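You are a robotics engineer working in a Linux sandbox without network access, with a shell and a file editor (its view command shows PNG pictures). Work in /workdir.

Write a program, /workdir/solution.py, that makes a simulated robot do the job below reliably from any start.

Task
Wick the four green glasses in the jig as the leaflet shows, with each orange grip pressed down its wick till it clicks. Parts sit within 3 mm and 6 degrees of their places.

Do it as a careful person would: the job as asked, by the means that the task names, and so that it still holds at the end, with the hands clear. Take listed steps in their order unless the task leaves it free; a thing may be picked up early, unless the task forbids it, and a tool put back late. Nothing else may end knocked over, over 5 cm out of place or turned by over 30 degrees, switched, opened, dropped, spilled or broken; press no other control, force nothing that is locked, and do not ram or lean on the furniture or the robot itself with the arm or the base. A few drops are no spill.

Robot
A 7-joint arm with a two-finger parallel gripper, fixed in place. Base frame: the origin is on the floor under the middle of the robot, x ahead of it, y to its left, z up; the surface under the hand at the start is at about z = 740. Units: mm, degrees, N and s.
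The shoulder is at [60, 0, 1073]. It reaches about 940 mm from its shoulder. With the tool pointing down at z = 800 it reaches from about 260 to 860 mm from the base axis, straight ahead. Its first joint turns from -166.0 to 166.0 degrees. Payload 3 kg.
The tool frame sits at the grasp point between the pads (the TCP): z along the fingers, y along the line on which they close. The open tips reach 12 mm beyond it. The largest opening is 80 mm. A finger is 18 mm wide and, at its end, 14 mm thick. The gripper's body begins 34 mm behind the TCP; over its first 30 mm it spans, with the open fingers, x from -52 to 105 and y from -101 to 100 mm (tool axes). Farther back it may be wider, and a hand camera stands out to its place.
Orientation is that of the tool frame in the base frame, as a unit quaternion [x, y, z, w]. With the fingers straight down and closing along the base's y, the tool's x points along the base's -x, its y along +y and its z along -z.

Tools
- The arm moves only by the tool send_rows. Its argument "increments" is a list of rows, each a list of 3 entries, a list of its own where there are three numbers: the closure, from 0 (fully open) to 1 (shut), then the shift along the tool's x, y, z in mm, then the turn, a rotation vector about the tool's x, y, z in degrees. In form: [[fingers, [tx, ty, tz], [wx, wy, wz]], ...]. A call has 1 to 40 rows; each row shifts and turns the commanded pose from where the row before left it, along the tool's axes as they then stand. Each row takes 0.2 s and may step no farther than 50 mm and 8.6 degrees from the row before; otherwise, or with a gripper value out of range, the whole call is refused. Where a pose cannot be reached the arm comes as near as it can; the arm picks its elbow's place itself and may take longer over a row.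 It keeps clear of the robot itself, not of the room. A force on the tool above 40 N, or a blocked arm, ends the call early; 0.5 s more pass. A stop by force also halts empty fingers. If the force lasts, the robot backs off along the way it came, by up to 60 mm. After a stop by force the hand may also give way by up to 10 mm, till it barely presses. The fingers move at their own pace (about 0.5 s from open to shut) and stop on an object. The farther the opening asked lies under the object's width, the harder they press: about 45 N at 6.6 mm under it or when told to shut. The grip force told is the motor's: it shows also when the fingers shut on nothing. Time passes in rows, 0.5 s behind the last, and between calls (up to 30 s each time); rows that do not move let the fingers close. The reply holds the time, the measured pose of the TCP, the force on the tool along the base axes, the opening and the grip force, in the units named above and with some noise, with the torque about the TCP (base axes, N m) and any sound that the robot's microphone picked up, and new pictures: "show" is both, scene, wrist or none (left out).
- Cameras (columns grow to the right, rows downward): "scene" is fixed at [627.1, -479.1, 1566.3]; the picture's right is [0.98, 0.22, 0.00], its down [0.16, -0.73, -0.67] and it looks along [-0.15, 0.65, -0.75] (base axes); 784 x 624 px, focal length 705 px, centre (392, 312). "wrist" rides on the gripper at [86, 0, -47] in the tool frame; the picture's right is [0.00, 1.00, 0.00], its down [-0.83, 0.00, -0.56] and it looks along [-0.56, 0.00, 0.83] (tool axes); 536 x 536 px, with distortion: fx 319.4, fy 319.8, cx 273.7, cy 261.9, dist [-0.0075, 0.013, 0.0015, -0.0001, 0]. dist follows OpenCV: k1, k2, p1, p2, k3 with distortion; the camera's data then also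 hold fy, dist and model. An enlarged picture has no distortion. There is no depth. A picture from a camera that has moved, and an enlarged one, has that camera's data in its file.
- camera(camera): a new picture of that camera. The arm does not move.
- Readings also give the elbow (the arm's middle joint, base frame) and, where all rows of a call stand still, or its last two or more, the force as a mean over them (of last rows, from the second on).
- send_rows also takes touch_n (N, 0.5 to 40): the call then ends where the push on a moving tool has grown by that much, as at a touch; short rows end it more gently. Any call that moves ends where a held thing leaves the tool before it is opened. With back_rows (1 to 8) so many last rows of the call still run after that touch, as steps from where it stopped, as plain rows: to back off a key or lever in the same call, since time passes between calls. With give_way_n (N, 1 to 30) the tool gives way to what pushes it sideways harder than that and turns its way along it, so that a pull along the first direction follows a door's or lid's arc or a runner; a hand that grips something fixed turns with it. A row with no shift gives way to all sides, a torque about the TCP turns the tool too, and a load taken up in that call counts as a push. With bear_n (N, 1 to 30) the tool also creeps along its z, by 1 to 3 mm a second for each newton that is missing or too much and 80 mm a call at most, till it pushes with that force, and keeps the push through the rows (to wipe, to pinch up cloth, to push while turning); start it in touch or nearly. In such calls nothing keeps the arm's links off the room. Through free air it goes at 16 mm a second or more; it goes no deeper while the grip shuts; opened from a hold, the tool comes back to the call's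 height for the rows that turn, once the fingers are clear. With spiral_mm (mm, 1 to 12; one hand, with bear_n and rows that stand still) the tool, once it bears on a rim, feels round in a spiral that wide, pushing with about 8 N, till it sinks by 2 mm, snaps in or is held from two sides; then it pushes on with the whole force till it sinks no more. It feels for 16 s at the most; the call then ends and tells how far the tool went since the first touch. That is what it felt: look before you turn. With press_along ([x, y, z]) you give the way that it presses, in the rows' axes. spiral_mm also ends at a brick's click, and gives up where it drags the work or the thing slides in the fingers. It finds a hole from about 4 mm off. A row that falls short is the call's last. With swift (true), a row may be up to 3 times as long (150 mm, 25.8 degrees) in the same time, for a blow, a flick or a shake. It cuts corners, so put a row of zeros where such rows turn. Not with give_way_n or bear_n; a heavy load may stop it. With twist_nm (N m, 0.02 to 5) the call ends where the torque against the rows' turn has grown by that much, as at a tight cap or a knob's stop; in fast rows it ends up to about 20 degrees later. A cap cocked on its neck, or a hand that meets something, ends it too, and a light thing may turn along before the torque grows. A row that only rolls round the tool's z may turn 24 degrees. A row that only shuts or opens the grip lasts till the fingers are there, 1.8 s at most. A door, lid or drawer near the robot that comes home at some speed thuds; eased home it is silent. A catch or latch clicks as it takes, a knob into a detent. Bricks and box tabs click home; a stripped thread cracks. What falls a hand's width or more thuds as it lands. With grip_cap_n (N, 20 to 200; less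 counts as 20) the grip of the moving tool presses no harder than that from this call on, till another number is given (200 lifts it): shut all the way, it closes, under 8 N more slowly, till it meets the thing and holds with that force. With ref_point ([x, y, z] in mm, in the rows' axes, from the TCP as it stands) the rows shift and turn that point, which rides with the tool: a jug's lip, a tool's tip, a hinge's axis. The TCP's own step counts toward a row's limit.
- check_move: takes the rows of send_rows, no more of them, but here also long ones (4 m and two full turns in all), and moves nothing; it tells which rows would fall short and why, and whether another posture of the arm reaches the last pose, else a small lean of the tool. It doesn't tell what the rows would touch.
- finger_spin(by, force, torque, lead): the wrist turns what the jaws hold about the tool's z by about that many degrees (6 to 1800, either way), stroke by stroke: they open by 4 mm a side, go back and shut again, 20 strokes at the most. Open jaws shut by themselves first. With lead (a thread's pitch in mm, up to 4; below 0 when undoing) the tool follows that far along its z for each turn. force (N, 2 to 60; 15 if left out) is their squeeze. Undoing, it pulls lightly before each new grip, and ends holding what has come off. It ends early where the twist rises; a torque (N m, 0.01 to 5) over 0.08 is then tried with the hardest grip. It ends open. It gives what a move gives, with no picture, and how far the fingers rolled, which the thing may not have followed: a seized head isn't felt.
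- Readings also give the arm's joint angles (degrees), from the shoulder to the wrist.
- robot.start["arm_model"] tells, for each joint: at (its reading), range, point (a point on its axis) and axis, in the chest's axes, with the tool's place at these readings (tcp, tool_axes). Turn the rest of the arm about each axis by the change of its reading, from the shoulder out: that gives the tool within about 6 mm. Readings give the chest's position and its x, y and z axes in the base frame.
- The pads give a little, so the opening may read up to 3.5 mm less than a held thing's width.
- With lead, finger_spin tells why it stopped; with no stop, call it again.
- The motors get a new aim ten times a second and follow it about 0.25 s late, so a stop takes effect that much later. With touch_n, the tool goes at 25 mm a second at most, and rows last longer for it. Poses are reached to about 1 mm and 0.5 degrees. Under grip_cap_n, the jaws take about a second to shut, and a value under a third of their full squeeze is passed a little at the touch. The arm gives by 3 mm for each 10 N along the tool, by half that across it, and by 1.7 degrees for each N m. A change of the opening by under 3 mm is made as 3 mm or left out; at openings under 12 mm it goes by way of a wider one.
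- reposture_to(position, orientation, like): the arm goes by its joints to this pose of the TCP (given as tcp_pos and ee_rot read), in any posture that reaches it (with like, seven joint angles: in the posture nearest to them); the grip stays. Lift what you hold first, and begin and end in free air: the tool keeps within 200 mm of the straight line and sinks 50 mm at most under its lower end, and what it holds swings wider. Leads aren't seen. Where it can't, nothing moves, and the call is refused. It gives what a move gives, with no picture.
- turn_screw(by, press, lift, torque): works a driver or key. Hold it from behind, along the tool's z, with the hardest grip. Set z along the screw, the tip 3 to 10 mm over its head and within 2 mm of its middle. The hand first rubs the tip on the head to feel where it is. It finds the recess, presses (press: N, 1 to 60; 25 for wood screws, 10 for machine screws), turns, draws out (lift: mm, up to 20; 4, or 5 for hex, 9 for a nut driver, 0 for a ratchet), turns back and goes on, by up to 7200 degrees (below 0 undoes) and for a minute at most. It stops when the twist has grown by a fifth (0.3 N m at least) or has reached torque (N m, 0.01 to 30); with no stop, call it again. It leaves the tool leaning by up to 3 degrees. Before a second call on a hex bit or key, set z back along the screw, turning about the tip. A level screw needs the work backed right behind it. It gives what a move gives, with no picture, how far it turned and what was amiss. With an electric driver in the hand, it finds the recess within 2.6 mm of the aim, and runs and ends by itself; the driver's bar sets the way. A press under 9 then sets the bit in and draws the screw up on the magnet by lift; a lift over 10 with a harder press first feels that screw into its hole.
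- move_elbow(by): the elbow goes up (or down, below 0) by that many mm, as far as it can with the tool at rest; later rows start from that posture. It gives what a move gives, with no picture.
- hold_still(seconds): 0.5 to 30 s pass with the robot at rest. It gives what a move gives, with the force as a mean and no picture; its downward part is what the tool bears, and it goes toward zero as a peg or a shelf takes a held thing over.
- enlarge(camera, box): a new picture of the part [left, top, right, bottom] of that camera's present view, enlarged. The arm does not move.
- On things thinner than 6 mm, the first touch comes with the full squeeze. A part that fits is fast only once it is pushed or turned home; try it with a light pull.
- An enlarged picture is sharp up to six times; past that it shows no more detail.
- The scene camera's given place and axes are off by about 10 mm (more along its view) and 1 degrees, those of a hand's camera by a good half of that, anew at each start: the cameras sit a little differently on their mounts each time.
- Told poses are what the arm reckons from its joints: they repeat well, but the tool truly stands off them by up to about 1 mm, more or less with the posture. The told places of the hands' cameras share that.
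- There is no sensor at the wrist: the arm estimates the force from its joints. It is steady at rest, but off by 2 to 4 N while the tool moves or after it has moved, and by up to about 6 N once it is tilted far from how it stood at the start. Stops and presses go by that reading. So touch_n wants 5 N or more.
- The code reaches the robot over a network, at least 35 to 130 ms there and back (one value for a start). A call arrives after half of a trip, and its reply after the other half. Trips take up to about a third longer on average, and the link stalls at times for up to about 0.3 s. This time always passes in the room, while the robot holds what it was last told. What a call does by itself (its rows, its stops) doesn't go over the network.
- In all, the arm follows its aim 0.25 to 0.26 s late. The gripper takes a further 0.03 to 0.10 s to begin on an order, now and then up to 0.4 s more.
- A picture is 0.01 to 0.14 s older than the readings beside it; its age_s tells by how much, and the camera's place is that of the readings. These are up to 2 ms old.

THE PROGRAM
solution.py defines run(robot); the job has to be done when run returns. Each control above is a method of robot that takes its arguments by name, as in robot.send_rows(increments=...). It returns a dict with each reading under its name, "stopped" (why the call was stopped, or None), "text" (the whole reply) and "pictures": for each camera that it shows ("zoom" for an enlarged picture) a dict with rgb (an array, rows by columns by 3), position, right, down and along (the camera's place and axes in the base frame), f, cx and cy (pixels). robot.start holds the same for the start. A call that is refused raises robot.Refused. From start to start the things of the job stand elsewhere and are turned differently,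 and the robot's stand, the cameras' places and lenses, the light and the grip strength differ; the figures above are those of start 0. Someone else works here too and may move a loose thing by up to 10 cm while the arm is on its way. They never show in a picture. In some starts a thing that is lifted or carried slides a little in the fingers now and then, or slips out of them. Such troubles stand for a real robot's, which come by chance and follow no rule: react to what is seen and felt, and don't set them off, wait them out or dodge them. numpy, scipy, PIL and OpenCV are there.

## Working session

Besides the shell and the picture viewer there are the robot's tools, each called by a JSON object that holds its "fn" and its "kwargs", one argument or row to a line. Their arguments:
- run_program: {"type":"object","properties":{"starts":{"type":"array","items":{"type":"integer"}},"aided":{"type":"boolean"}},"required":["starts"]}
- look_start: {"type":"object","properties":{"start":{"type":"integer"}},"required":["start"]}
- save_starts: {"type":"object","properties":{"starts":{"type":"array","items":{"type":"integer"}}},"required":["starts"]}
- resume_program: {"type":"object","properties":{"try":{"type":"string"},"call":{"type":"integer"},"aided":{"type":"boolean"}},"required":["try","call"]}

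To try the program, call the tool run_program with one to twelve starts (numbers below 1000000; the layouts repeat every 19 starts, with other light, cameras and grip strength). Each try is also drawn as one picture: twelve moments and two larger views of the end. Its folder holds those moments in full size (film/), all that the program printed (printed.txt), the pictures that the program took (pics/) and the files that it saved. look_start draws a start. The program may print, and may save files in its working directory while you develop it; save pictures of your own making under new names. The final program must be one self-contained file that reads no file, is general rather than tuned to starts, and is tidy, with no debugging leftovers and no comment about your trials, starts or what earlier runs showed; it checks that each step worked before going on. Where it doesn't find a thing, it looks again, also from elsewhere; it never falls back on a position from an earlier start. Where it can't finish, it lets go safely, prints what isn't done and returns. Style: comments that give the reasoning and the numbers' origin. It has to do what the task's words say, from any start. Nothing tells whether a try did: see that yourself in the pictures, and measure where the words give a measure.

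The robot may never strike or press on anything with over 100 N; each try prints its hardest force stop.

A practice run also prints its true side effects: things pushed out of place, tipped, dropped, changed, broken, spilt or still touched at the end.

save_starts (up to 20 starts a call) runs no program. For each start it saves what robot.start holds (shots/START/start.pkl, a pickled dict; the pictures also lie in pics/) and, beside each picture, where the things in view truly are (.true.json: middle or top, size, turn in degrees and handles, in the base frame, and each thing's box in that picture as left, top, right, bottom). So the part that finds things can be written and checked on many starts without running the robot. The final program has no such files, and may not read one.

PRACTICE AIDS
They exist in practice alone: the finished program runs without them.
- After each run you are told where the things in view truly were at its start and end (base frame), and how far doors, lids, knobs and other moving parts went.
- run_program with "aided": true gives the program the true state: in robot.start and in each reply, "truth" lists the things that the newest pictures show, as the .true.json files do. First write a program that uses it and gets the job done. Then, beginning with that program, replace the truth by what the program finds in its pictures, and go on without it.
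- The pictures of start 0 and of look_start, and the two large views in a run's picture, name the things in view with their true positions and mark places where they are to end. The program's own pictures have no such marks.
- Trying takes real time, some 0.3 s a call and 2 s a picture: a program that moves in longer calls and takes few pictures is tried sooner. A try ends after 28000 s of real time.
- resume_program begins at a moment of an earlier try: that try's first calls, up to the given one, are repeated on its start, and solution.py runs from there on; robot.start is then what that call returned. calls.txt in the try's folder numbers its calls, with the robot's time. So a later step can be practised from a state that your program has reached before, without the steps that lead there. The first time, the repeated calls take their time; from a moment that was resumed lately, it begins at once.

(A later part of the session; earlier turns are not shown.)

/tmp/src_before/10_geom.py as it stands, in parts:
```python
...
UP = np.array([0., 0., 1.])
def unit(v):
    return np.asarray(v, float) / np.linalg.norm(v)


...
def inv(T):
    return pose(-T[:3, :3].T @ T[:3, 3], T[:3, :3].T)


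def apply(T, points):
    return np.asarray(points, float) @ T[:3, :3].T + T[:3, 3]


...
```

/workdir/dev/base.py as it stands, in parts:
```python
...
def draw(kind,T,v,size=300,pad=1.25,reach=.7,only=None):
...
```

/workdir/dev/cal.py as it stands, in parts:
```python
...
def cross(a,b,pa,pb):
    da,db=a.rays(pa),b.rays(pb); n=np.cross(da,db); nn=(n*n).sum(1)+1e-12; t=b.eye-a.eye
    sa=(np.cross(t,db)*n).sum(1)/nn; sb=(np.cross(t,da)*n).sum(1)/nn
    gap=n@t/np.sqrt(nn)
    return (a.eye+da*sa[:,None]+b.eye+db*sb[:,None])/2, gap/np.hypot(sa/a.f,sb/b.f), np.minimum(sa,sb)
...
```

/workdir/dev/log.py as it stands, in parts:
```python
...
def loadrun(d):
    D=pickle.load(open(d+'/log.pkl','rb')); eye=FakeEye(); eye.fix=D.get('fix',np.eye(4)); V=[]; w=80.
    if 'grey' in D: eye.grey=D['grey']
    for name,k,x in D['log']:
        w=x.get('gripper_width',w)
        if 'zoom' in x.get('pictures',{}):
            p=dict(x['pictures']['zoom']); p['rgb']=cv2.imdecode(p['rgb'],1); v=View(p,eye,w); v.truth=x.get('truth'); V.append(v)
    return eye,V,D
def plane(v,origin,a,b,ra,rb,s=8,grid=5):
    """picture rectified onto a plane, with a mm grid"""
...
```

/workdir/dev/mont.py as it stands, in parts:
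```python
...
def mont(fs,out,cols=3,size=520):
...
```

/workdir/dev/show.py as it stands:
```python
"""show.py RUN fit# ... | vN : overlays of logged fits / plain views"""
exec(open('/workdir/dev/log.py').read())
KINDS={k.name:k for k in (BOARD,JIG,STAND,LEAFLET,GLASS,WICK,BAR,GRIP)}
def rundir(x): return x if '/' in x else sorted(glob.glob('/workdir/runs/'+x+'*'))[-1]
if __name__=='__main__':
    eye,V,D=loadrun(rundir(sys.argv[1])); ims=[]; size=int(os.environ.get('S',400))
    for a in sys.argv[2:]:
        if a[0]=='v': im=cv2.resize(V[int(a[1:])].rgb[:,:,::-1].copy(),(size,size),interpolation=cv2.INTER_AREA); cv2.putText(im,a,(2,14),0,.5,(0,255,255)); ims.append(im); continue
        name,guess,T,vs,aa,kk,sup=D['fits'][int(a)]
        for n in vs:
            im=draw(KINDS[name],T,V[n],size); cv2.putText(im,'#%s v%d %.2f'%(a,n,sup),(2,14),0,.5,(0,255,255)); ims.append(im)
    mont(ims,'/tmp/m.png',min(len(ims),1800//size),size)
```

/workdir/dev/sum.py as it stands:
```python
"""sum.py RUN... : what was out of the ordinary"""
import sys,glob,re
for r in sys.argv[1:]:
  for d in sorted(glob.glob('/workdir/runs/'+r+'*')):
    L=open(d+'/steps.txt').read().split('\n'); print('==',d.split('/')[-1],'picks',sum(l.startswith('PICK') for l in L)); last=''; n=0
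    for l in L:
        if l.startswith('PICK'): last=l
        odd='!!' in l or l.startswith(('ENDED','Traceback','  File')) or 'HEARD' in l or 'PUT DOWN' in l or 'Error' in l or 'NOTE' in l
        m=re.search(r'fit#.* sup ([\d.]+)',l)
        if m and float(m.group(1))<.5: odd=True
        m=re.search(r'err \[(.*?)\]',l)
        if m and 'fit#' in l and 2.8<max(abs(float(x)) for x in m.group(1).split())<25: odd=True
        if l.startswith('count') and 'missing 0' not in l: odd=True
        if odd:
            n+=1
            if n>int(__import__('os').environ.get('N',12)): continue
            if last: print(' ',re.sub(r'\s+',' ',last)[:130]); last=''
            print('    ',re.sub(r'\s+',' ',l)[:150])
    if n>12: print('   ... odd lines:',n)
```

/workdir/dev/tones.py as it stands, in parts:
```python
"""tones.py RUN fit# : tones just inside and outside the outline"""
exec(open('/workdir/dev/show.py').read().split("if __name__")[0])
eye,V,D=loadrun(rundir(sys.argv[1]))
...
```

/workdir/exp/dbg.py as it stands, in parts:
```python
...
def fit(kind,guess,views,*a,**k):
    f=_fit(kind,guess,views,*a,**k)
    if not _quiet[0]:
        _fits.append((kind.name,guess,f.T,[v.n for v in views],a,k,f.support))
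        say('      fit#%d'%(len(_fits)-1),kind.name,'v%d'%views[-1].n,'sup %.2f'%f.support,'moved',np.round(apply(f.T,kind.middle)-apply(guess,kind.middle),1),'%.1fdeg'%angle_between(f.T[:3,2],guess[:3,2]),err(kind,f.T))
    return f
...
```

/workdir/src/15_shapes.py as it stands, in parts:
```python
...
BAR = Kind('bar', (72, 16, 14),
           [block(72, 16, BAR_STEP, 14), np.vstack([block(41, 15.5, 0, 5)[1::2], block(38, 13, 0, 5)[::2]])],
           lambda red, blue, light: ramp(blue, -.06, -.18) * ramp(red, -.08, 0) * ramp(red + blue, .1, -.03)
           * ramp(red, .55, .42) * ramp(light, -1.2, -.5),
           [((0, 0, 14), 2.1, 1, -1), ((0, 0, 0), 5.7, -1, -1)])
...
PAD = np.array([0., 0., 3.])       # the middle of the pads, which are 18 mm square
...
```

{"fn": "run_program", "kwargs": {
  "starts": [5,7],
  "aided": true
}}

```text
start 5: the program ran to its end; ended at 1264 s after 669 calls; force stops 0; side effects: none; picture: runs/020_start5/film.png
truly, at the start (base frame, mm): wicking jig middle [573.0, 372.0, 766.0], turned -45.0 degrees; candle glass middle [471.0, 645.0, 783.0], turned 84.0 degrees; candle glass middle [367.0, 448.0, 783.0], turned -83.0 degrees; candle glass middle [231.0, 483.0, 783.0], turned -81.0 degrees; candle glass middle [370.0, 329.0, 783.0], turned 98.0 degrees; waxed wick middle [692.0, 168.0, 805.0], turned -45.0 degrees; waxed wick middle [723.0, 136.0, 805.0], turned -45.0 degrees; waxed wick middle [754.0, 105.0, 805.0], turned -45.0 degrees; waxed wick middle [786.0, 74.0, 805.0], turned -45.0 degrees; centring bar middle [793.0, 294.0, 759.0], turned 172.0 degrees; centring bar middle [728.0, 353.0, 759.0], turned 98.0 degrees; centring bar middle [747.0, 209.0, 759.0], turned -18.0 degrees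; centring bar middle [865.0, 143.0, 759.0], turned 45.0 degrees; wick grip middle [454.0, 370.0, 760.0], turned -45.0 degrees; wick grip middle [532.0, 173.0, 760.0], turned 35.0 degrees; wick grip middle [506.0, 212.0, 760.0], turned -14.0 degrees
truly, at the end (base frame, mm): wicking jig middle [573.0, 372.0, 766.0], turned -45.0 degrees; candle glass middle [661.0, 285.0, 797.0], turned 23.0 degrees; candle glass middle [602.0, 344.0, 797.0], turned -127.0 degrees; candle glass middle [486.0, 459.0, 797.0], turned -98.0 degrees; candle glass middle [544.0, 401.0, 797.0], turned 54.0 degrees; waxed wick middle [661.0, 285.0, 820.0], turned 1.0 degrees; waxed wick middle [545.0, 402.0, 820.0], turned -35.0 degrees; waxed wick middle [484.0, 458.0, 821.0], turned -16.0 degrees; waxed wick middle [602.0, 343.0, 820.0], turned -33.0 degrees; centring bar middle [602.0, 343.0, 830.0], turned 45.0 degrees; centring bar middle [544.0, 402.0, 830.0], turned -135.0 degrees; centring bar middle [661.0, 285.0, 830.0], turned 45.0 degrees; centring bar middle [484.0, 458.0, 833.0], turned 45.0 degrees; wick grip middle [545.0, 402.0, 845.0], turned -31.0 degrees; wick grip middle [602.0, 343.0, 845.0], turned 80.0 degrees; wick grip middle [301.0, 467.0, 760.0], turned -5.0 degrees
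Not done: pocket 1 lacks its grip.

start 7: the program ran to its end; ended at 958 s after 526 calls; force stops 0; side effects: none; picture: runs/020_start7/film.png
truly, at the start (base frame, mm): wicking jig middle [467.0, 407.0, 766.0], turned -45.0 degrees; candle glass middle [250.0, 411.0, 783.0], turned -60.0 degrees; candle glass middle [153.0, 585.0, 783.0], turned 12.0 degrees; candle glass middle [265.0, 614.0, 783.0], turned 20.0 degrees; candle glass middle [374.0, 630.0, 783.0], turned -139.0 degrees; waxed wick middle [586.0, 203.0, 805.0], turned -45.0 degrees; waxed wick middle [617.0, 172.0, 805.0], turned -45.0 degrees; waxed wick middle [648.0, 141.0, 805.0], turned -45.0 degrees; waxed wick middle [680.0, 110.0, 805.0], turned -45.0 degrees; centring bar middle [689.0, 332.0, 759.0], turned 76.0 degrees; centring bar middle [791.0, 257.0, 759.0], turned -25.0 degrees; centring bar middle [621.0, 369.0, 759.0], turned -20.0 degrees; centring bar middle [725.0, 177.0, 759.0], turned 141.0 degrees; wick grip middle [313.0, 363.0, 760.0], turned -108.0 degrees; wick grip middle [435.0, 254.0, 760.0], turned -83.0 degrees; wick grip middle [508.0, 144.0, 760.0], turned 179.0 degrees
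truly, at the end (base frame, mm): wicking jig middle [467.0, 407.0, 766.0], turned -45.0 degrees; candle glass middle [379.0, 495.0, 797.0], turned -76.0 degrees; candle glass middle [437.0, 436.0, 797.0], turned -97.0 degrees; candle glass middle [554.0, 321.0, 797.0], turned -50.0 degrees; candle glass middle [496.0, 379.0, 797.0], turned 158.0 degrees; waxed wick middle [553.0, 322.0, 820.0], turned -33.0 degrees; waxed wick middle [437.0, 436.0, 820.0], turned 29.0 degrees; waxed wick middle [496.0, 380.0, 820.0], turned -21.0 degrees; centring bar middle [378.0, 495.0, 830.0], turned -135.0 degrees; centring bar middle [437.0, 436.0, 830.0], turned 45.0 degrees; centring bar middle [554.0, 322.0, 830.0], turned 45.0 degrees; centring bar middle [496.0, 381.0, 830.0], turned 45.0 degrees; wick grip middle [437.0, 436.0, 845.0], turned -110.0 degrees; wick grip middle [379.0, 495.0, 845.0], turned -68.0 degrees; wick grip middle [496.0, 380.0, 845.0], turned -151.0 degrees; wick grip middle [553.0, 322.0, 845.0], turned -179.0 degrees
```

```bash
cd /workdir && N=14 python3 dev/sum.py 020; grep -h "tab v" runs/020_start5/steps.txt | cut -c1-80 | head -30
```

```text
== 020_start5 picks 30
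  PICK wick [317, -60, 805.3] tilt 0 hand [1, 0, 0] key [0. 0. 0.] open 19.0 site 0 [46, 0, 0] cost 0.4 call 85
      fit#18 wick v31 sup 0.70 moved [ 0.7 -1.3 -0. ] 2.1deg err [-12.8 -12.6 1.2] tilt 2.1/23
  PICK wick [273, -60, 805.3] tilt 0 hand [2, 0, 0] key [0. 0. 0.] open 19.0 site 1 [47, 0, 0] cost 0.4 call 151
      fit#24 wick v49 sup 0.51 moved [ 2.2 0.1 -0. ] 2.6deg err [-13.9 -10.2 1.2] tilt 2.5/24
      !! check_seat the wick is not seated | t 295.7 tcp [-77, 7, 964.1] w 12.0
  PICK bar [369, 45, 759.4] tilt 0 hand [45, -7, 0] key [ -7.5 -24. 0. ] open 32 site 0 [45, -8, 0] cost 4.9 call 275
      fit#37 bar v84 sup 0.75 moved [1.9 2.3 0.4] 0.1deg err [ 5. 3.7 -2.9] tilt 0.1/6
      !! check_seat the bar is not seated | t 496.0 tcp [-122, -27, 902.7] w 29.1
  PICK grip [66, -160, 759.5] tilt 0 hand [21, 0, 0] key [0. 0. 0.] open 31 site None [60, 0, 0] cost 0.0 call 404
      PUT DOWN [-260, -124, 751.8] tilt 0
  PICK grip [-259, -124, 759.7] tilt 0 hand [68, 0, 0] key [0. 0. 0.] open 31 site None [60, 0, 0] cost 0.0 call 419
      PUT DOWN [-260, -124, 751.8] tilt 0
  PICK grip [-260, -124, 759.3] tilt 0 hand [66, 0, 0] key [0. 0. 0.] open 31 site None [60, 0, 0] cost 0.0 call 437
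      PUT DOWN [-260, -124, 751.8] tilt 0
  PICK grip [-259, -125, 759.8] tilt 0 hand [58, 0, 0] key [0. 0. 0.] open 31 site None [60, 0, 0] cost 0.0 call 455
      PUT DOWN [-260, -124, 751.8] tilt 0
  PICK grip [-260, -124, 759.6] tilt 0 hand [62, 0, 0] key [0. 0. 0.] open 31 site None [60, 0, 0] cost 0.0 call 473
      PUT DOWN [-260, -124, 751.8] tilt 0
  PICK grip [-259, -124, 759.5] tilt 0 hand [64, 0, 0] key [0. 0. 0.] open 31 site None [60, 0, 0] cost 0.0 call 491
      PUT DOWN [-260, -124, 751.8] tilt 0
  PICK grip [-260, -124, 759.8] tilt 0 hand [59, 0, 0] key [0. 0. 0.] open 31 site None [60, 0, 0] cost 0.0 call 509
      PUT DOWN [-260, -124, 751.8] tilt 0
  PICK grip [-260, -125, 759.9] tilt 0 hand [63, 0, 0] key [0. 0. 0.] open 31 site None [60, 0, 0] cost 0.0 call 527
      PUT DOWN [-260, -124, 751.8] tilt 0
  PICK grip [-259, -124, 759.5] tilt 0 hand [60, 0, 0] key [0. 0. 0.] open 31 site None [60, 0, 0] cost 0.0 call 545
      PUT DOWN [-260, -124, 751.8] tilt 0
   ... odd lines: 18
== 020_start7 picks 18
     count glass missing 1 [([-156, -151, 782.8], 0, None), ([-289, 4, 782.7], 0, None), ([-347, -96, 782.7], 0, None)]
  PICK glass [-289, 5, 782.7] tilt 0 hand [75, 0, 0] key [0. 0. 0.] open 68 site 1 [92, 0, 0] cost 0.0 call 152
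      fit#4 glass v48 sup 0.00 moved [0.2 0.2 0. ] 0.0deg err [51. 69.6 -0.2] tilt 0.1/0
      !! pick the glass is not where it was | t 295.9 tcp [-289, 5, 856.2] w 68.8
  PICK grip [289, -109, 759.4] tilt 0 hand [43, 0, 0] key [0. 0. 0.] open 31 site 2 [43, 0, 0] cost 4.4 call 456
      HEARD thud 840.6
      !! go the grip slipped out of the fingers | t 840.6 tcp [278, -105, 902.0] w 0.0
      tab v26 [ 1.4   1.35 -0.  ] true z 846.0 1
      tab v27 [-2.05 -0.44  0.04] true z 777.0 1
      tab v28 [ 1.69 -0.23  0.01] true z 774.0 1
      tab v33 [0.48 0.07 0.  ] true z 845.0 0
      tab v34 [-1.28  0.13  0.01] true z 776.0 0
      tab v35 [ 1.04 -1.16  0.02] true z 775.0 1
      tab v36 [0.92 0.85 0.  ] true z 773.0 0
      tab v37 [ 0.22  0.16 -0.  ] true z 773.0 1
      tab v38 [ 0.34 -0.96 -0.  ] true z 773.0 1
      tab v39 [ 0.26 -0.88 -0.01] true z 773.0 1
      tab v44 [2.45 0.07 0.  ] true z 844.0 0
      tab v45 [-3.1  -1.01  0.11] true z 777.0 2
      tab v46 [1.21 0.65 0.02] true z 775.0 1
      tab v61 [-0.68 -0.27  0.18] true z 848.0 1
      tab v62 [ 0.7  -1.15 -0.18] true z 775.0 1
      tab v63 [ 1.69  0.62 -0.44] true z 773.0 0
      tab v68 [ 0.53  0.06 -0.14] true z 847.0 1
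      tab v69 [-0.6   0.83  0.17] true z 776.0 0
      tab v70 [ 0.68 -0.69 -0.17] true z 775.0 1
      tab v71 [ 1.79 -0.84 -0.5 ] true z 773.0 0
      tab v76 [ 0.54  0.13 -0.  ] true z 846.0 0
      tab v77 [ 0.29 -0.03 -0.  ] true z 775.0 1
      tab v78 [ 1.18 -0.48 -0.01] true z 773.0 1
```

```bash
cd /workdir && grep -n "PICK wick" runs/020_start5/steps.txt | head -1; awk '/PICK wick/{p=1} /PICK grip/{p=0} p' runs/020_start5/steps.txt | sed 's/  */ /g' | cut -c1-150 | head -90
```

```text
35:PICK wick [317, -60, 805.3] tilt 0 hand [1, 0, 0] key [0. 0. 0.] open 19.0 site 0 [46, 0, 0] cost 0.4 call 85
PICK wick [317, -60, 805.3] tilt 0 hand [1, 0, 0] key [0. 0. 0.] open 19.0 site 0 [46, 0, 0] cost 0.4 call 85
 fit#16 wick v25 sup 1.00 moved [ 0.7 -0.3 -0. ] 0.1deg err [1.3 0.5 0.3] tilt 0.3/0
 width 2.0 32.3
 tab v26 [ 1.4 1.35 -0. ] true z 846.0 1
 fit#17 glass v26 sup 0.74 moved [-0.1 -0.3 -0. ] 0.0deg err [-0.6 -0.3 -0.2] tilt 0.2/0
 touch 6 above goal 9.3 F [-3. -2. 1.1] 
 tab v27 [-2.05 -0.44 0.04] true z 777.0 1
 touch 6 above goal 3.9 F [-4.1 0.8 0.6] 
 tab v28 [ 1.69 -0.23 0.01] true z 774.0 1
 fit#18 wick v31 sup 0.70 moved [ 0.7 -1.3 -0. ] 2.1deg err [-12.8 -12.6 1.2] tilt 2.1/23
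PICK wick [362, -60, 805.3] tilt 0 hand [6, 0, 0] key [0. 0. 0.] open 19.0 site 2 [36, 0, 0] cost 0.4 call 113
 fit#19 wick v32 sup 1.00 moved [-0.1 0. -0. ] 0.1deg err [1. 0.6 0.2] tilt 0.2/0
 width 2.0 31.5
 tab v33 [0.48 0.07 0. ] true z 845.0 0
 fit#20 glass v33 sup 0.83 moved [-1.4 -0.4 -0. ] 0.0deg err [-0.7 -0.9 -0.4] tilt 0.2/0
 touch 6 above goal 7.7 F [-3.1 0.3 3.3] 
 tab v34 [-1.28 0.13 0.01] true z 776.0 0
 touch 6 above goal 4.5 F [-1.3 0. 2.8] 
 tab v35 [ 1.04 -1.16 0.02] true z 775.0 1
 touch 6 above goal 4.7 F [-1.2 0.5 -0.9] 
 tab v36 [0.92 0.85 0. ] true z 773.0 0
 touch 6 above goal 6.0 F [-4. 0.4 0.7] 
 tab v37 [ 0.22 0.16 -0. ] true z 773.0 1
 touch 6 above goal 6.0 F [-2.7 1.1 0.4] 
 tab v38 [ 0.34 -0.96 -0. ] true z 773.0 1
 touch 6 above goal 6.0 F [-3.9 0.5 -0.2] 
 tab v39 [ 0.26 -0.88 -0.01] true z 773.0 1
 fit#21 wick v42 sup 0.99 moved [0. 1.2 0. ] 0.4deg err [0.3 0.2 0.3] tilt 0.4/0
PICK wick [273, -60, 805.3] tilt 0 hand [2, 0, 0] key [0. 0. 0.] open 19.0 site 1 [47, 0, 0] cost 0.4 call 151
 fit#22 wick v43 sup 1.00 moved [ 0.5 0. -0. ] 0.1deg err [ 0.9 -0.1 0.3] tilt 0.1/0
 width 2.0 31.9
 tab v44 [2.45 0.07 0. ] true z 844.0 0
 fit#23 glass v44 sup 0.71 moved [ 0.1 -1.1 -0. ] 0.0deg err [-0.2 -1.2 0.1] tilt 0.1/0
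 touch 6 above goal 11.0 F [-2.3 0.9 0.2] 
 tab v45 [-3.1 -1.01 0.11] true z 777.0 2
 touch 6 above goal 4.2 F [-0.6 -0.4 1.2] 
 tab v46 [1.21 0.65 0.02] true z 775.0 1
 fit#24 wick v49 sup 0.51 moved [ 2.2 0.1 -0. ] 2.6deg err [-13.9 -10.2 1.2] tilt 2.5/24
 !! check_seat the wick is not seated | t 295.7 tcp [-77, 7, 964.1] w 12.0
LOOK ROUND [-40, 0, 820.3] v50 call 181
 inspect True wick [-36, 18, 819.1] v56 sup 0.99 [0.98 1. 0.98] err [-0.2 0.1 0.1] tilt 24.3/24
 inspect True wick [-120, 19, 819.3] v59 sup 1.00 [0.99 1. 1. ] err [-0.2 0.1 0.3] tilt 23.6/23
PICK wick [-120, 19, 819.3] tilt 23 hand [37, 9, 0] key [-15. 8. 0.] open 19.0 site 0 [52, -15, 0] cost 1.7 call 205
 fit#25 wick v60 sup 1.00 moved [-0. -0.1 -0. ] 0.1deg err [-0.2 -0.1 0.3] tilt 23.5/23
 width 2.0 31.9
 tab v61 [-0.68 -0.27 0.18] true z 848.0 1
 fit#26 glass v61 sup 0.77 moved [-0.3 0.2 -0. ] 0.0deg err [ 0.1 -0.2 -0.2] tilt 0.2/0
 touch 6 above goal 3.6 F [-4. -0.9 0.9] 
 tab v62 [ 0.7 -1.15 -0.18] true z 775.0 1
 touch 6 above goal 3.2 F [-2.8 -0.9 1. ] 
 tab v63 [ 1.69 0.62 -0.44] true z 773.0 0
 fit#27 wick v66 sup 0.96 moved [-0.4 0.2 0. ] 0.1deg err [-0.2 0.1 0.3] tilt 0.1/0
PICK wick [-36, 18, 819.1] tilt 24 hand [32, 9, 0] key [-15. 8. 0.] open 19.0 site 1 [33, -15, 0] cost 1.7 call 227
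 fit#28 wick v67 sup 1.00 moved [-0.1 0.1 -0. ] 0.1deg err [-0.3 0.2 0.1] tilt 24.3/24
 width 2.0 31.7
 tab v68 [ 0.53 0.06 -0.14] true z 847.0 1
 fit#29 glass v68 sup 0.69 moved [-0.2 0.1 -0. ] 0.0deg err [-1.4 -1.1 0.1] tilt 0.1/0
 touch 6 above goal 5.6 F [-3.5 -0.4 0.9] 
 tab v69 [-0.6 0.83 0.17] true z 776.0 0
 touch 6 above goal 4.0 F [-3.1 0.2 -0.5] 
 tab v70 [ 0.68 -0.69 -0.17] true z 775.0 1
 touch 6 above goal 2.2 F [-2.8 -0.7 2.4] 
 tab v71 [ 1.79 -0.84 -0.5 ] true z 773.0 0
 fit#30 wick v74 sup 0.99 moved [0.3 0.1 0. ] 0.2deg err [-0. -0.1 0.3] tilt 0.2/0
PICK wick [229, -60, 805.3] tilt 0 hand [-6, 0, 0] key [0. 0. 0.] open 19.0 site 3 [23, 0, 0] cost 0.4 call 253
 fit#31 wick v75 sup 1.00 moved [ 0.6 -0.4 -0. ] 0.1deg err [ 0.8 -0.4 0.3] tilt 0.1/0
 width 2.0 32.2
 tab v76 [ 0.54 0.13 -0. ] true z 846.0 0
 fit#32 glass v76 sup 0.72 moved [-0.3 -0.4 -0. ] 0.0deg err [-0.5 -0.1 0.2] tilt 0.1/0
 touch 6 above goal 7.8 F [-2.7 -0.1 2. ] 
 tab v77 [ 0.29 -0.03 -0. ] true z 775.0 1
 touch 6 above goal 3.8 F [-2.5 0.4 1.6] 
 tab v78 [ 1.18 -0.48 -0.01] true z 773.0 1
 fit#33 wick v81 sup 1.00 moved [ 0.5 -0.2 0. ] 0.2deg err [ 0. -0.3 0.4] tilt 0.2/0
PICK bar [369, 45, 759.4] tilt 0 hand [45, -7, 0] key [ -7.5 -24. 0. ] open 32 site 0 [45, -8, 0] cost 4.9 call 275
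 fit#34 bar v82 sup 1.00 moved [-0.5 -0.7 -0.1] 0.1deg err [-0.8 -0.4 0.3] tilt 0.1/0
 width 15.1 31.9
 held fit#35 bar v83 sup 0.92 slid [-3.4 -0.2 1.7] 0.5deg err [ 2.4 1.8 -1.1] tilt 0.5/0
 fit#36 glass v83 sup 0.78 moved [-0.2 0.5 -0. ] 0.0deg err [-0. 0.3 -0.2] tilt 0.2/0
 touch 7 above goal 8.0 F [-3.3 0.2 2.4] 
 fit#37 bar v84 sup 0.75 moved [1.9 2.3 0.4] 0.1deg err [ 5. 3.7 -2.9] tilt 0.1/6
 !! check_seat the bar is not seated | t 496.0 tcp [-122, -27, 902.7] w 29.1
LOOK ROUND [-123, 1, 829.8] v85 call 289
 inspect True bar [-123, -1, 831.8] v91 sup 0.55 [0.38 0.55 0.75] err [ 1.4 0.7 -1.2] tilt 0.0/6
PICK bar [124, 96, 758.8] tilt 0 hand [-171, 0, 0] key [ 0. 0. 90.] open 80.0 site 1 [-45, 0, 0] cost 4.2 call 321
 fit#38 bar v92 sup 1.00 moved [-0.3 -0. -0.1] 0.0deg err [-0.3 0.2 -0.2] tilt 0.0/0
 width 71.7 31.5
 held fit#39 bar v93 sup 0.81 slid [-0.3 -0.2 -0.2] 0.2deg err [-0.4 0.1 0.3] tilt 0.1/0
 fit#40 glass v93 sup 0.81 moved [0.2 1.2 0. ] 0.0deg err [-0.2 1.2 0.1] tilt 0.1/0
 touch 7 above goal 4.0 F [-2.2 -1.6 1.9] 
```

```bash
cd /workdir && S=360 python3 dev/show.py 020_start5 v27 v28 v29 v45 v46 v47 v77 v78 v84 v85
```

```text
(no output)
```

View /tmp/m.png

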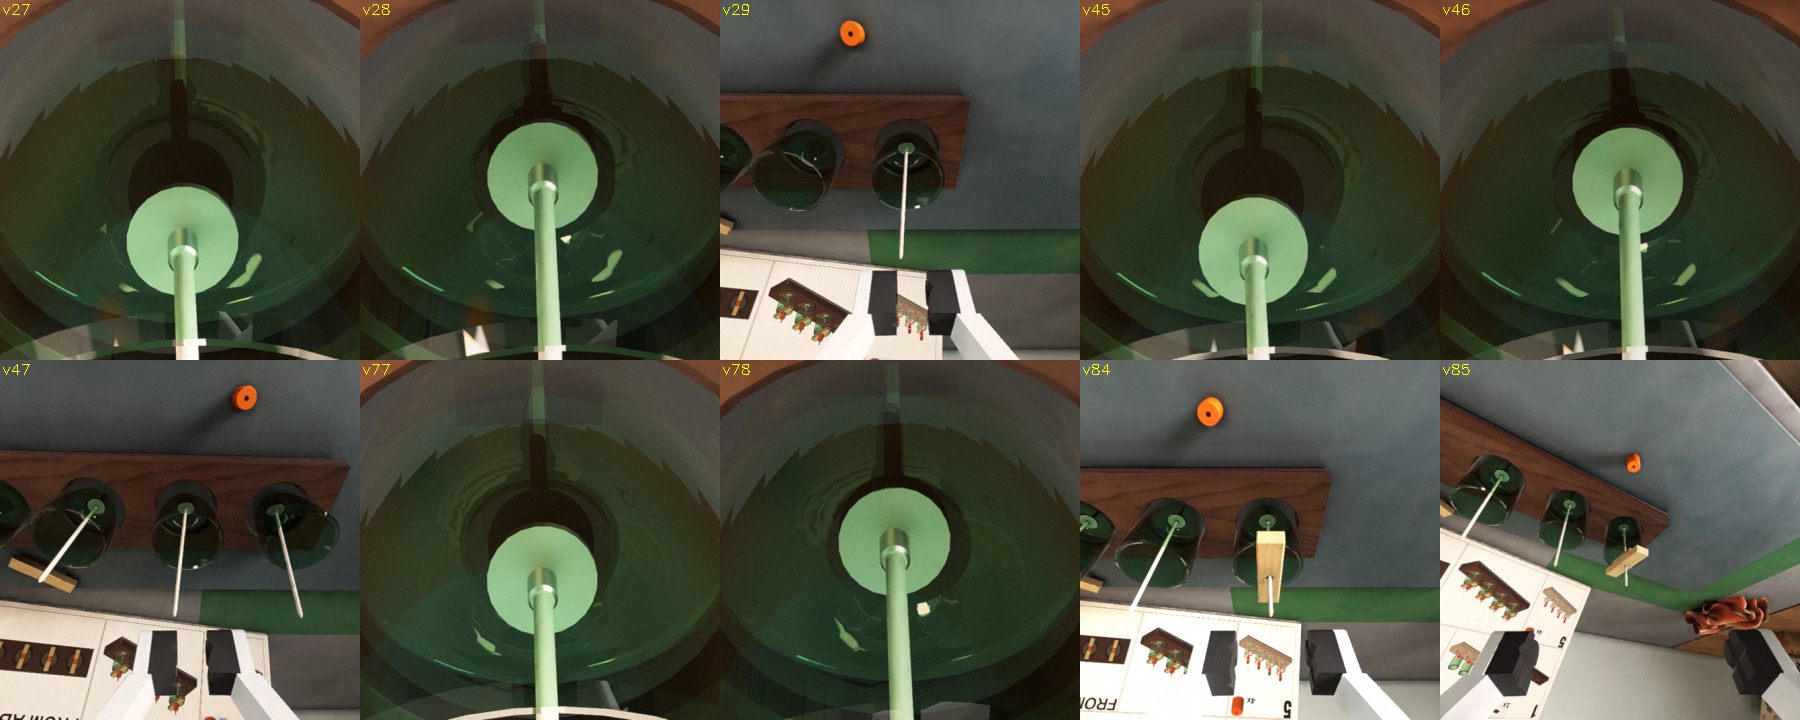

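```bash
cd /workdir && cat > /tmp/a.py <<'E'
exec(open('/workdir/dev/show.py').read().split("if __name__")[0])
ims=[]
for r in ('020_start5','020_start7'):
    eye,V,D=loadrun(rundir(r)); k=0
    for name,guess,T,vs,a,kk,sup in D['fits']:
        if name=='glass' and np.allclose(a[1],[2,2,.2,.05,.05,.5]) and V[vs[0]+1].f>1000 and k<5:
            v=V[vs[0]+1]; R=v.tool[:3,:3]; o=T[:3,3]+UP*8.5; k+=1
            g=cv2.GaussianBlur(v.rgb.astype(np.float32),(0,0),1.5).sum(-1); v.rgb=np.repeat(np.clip((np.log(g+5)-np.log(np.percentile(g,3)+5))*230,0,255).astype(np.uint8)[...,None],3,-1)
            ex=unit(R[:,0]*[1,1,0]); im=plane(v,o,np.cross(ex,UP),ex,(-15,15),(-14,16),s=12,grid=4); cv2.putText(im,'%s v%d'%(r[9:],vs[0]+1),(150,30),0,.6,(0,255,255))
            cv2.circle(im,(180,192),96,(0,0,255),1); ims.append(im)
while len(ims)<10: ims.append(ims[0]*0)
cv2.imwrite('/tmp/m.png',np.vstack([np.hstack(ims[:5]),np.hstack(ims[5:])]))
E
python3 /tmp/a.py; grep -h "tab v" runs/020_start7/steps.txt | sed 's/  */ /g' | cut -c1-80 | head -30
```

```text
 tab v78 [ 1.38 -1.07 0. ] true z 845.0 1
 tab v79 [-2.48 -1.23 0.06] true z 777.0 1
 tab v80 [ 1.54 -0.17 0.02] true z 775.0 1
 tab v85 [-0.34 0.35 0. ] true z 849.0 0
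 tab v86 [ 0.58 -1.12 0.01] true z 775.0 1
 tab v87 [ 1.18 0.22 -0.01] true z 773.0 1
 tab v92 [-0.35 -0.55 0.01] true z 847.0 0
 tab v93 [ 0.43 -1.05 0. ] true z 776.0 1
 tab v94 [ 0.78 -0.32 -0. ] true z 773.0 1
 tab v95 [ 0.38 -0.28 -0.01] true z 773.0 1
 tab v96 [ 0.73 0.31 -0.01] true z 773.0 1
 tab v97 [-0.12 0.16 0.01] true z 773.0 1
 tab v98 [ 0.38 -0.03 -0.01] true z 773.0 1
 tab v103 [ 1.59 -2.05 0. ] true z 845.0 1
 tab v104 [-1.55 -0.44 0.04] true z 776.0 1
 tab v105 [ 1.32 -1.46 -0.01] true z 773.0 1
```

View /tmp/m.png

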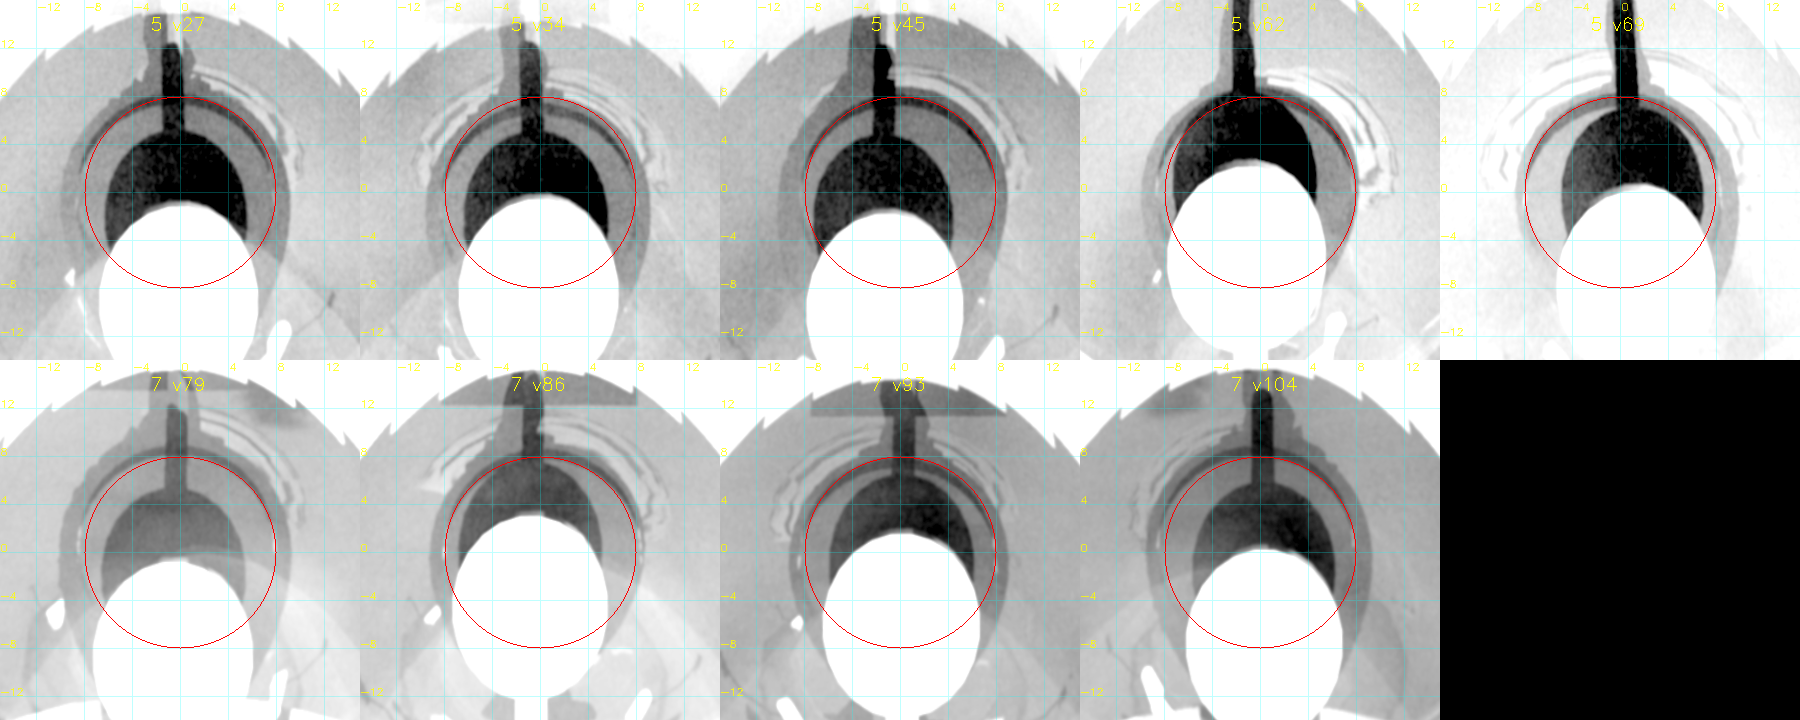

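```bash
cd /workdir && grep -h "held fit" runs/020*/steps.txt | sed 's/  */ /g' | cut -c1-120 | grep -v glass | head -24; cat > /tmp/a.py <<'E'
exec(open('/workdir/dev/show.py').read().split("if __name__")[0])
eye,V,D=loadrun(rundir('020_start5'))
name,guess,T,vs,a,kk,sup=D['fits'][35]; v=V[vs[0]]
f=fit(BAR,guess,[v],2,[1,.7,1,.5,1,.5],(),v.tool[:3,:3],apply(v.tool,PAD)); print(f.support,v.tool[:3,:3].T@(f.T-guess)[:3,3],f.seen)
print((inv(v.tool)@guess).round(2))
mont([draw(BAR,X,v,560) for X in (guess,f.T,T)],'/tmp/m.png',3,560)
E
python3 /tmp/a.py
```

```text
 held fit#35 bar v83 sup 0.92 slid [-3.4 -0.2 1.7] 0.5deg err [ 2.4 1.8 -1.1] tilt 0.5/0
 held fit#39 bar v93 sup 0.81 slid [-0.3 -0.2 -0.2] 0.2deg err [-0.4 0.1 0.3] tilt 0.1/0
 held fit#44 bar v96 sup 0.97 slid [-0.2 0.3 0. ] 0.0deg err [ 0.9 -0.1 -0.1] tilt 0.4/1
 held fit#49 bar v99 sup 0.87 slid [ 0.2 0.2 -0.5] 0.2deg err [0.4 0.6 0.2] tilt 0.3/0
 held fit#54 grip v102 sup 0.99 slid [-0.2 0.1 -0.2] 0.2deg err [ 0.9 0.3 -0.1] tilt 0.5/0
 held fit#58 grip v105 sup 0.98 slid [-0.6 0. -0.4] 0.3deg err [ 1. 1. -0.3] tilt 0.1/1
 held fit#62 grip v108 sup 0.96 slid [-0.3 0. -0.1] 0.3deg err [ 57. -57. 50.7] tilt 0.6/0
 held fit#30 bar v110 sup 0.91 slid [-0.6 -0.3 0. ] 0.2deg err [-1. -0.1 -1. ] tilt 0.2/1
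 held fit#35 bar v113 sup 0.92 slid [-0.2 -0.2 0.4] 0.1deg err [-0.5 -0.3 -1. ] tilt 0.4/1
 held fit#40 bar v116 sup 0.87 slid [-0.4 -0.3 -0.1] 0.1deg err [-0.4 0.1 -1.3] tilt 0.3/1
 held fit#45 bar v119 sup 0.98 slid [ 0.4 -0.2 -0.1] 0.1deg err [-0.4 0.5 -1. ] tilt 0.2/1
 held fit#50 grip v122 sup 0.98 slid [-0.4 -0.3 0. ] 0.3deg err [ 0. 0.8 -0.5] tilt 0.3/0
 held fit#54 grip v125 sup 1.00 slid [-0.4 -0.3 -0.1] 0.3deg err [ 0.1 0.8 -0.9] tilt 0.5/0
 held fit#59 grip v133 sup 0.95 slid [-0.5 -0.2 0.1] 0.2deg err [-0.6 0.3 -0.8] tilt 0.3/0
 held fit#63 grip v136 sup 0.98 slid [-0.5 -0.2 -0.1] 0.3deg err [ 57.6 -57.9 50.4] tilt 0.4/0
0.7893587764491431 [-0.17  0.23  0.07] 0.76
[[ -0.99  -0.    -0.13 -21.33]
 [ -0.     1.     0.    -0.79]
 [  0.13   0.    -0.99  23.37]
 [  0.     0.     0.     1.  ]]
```

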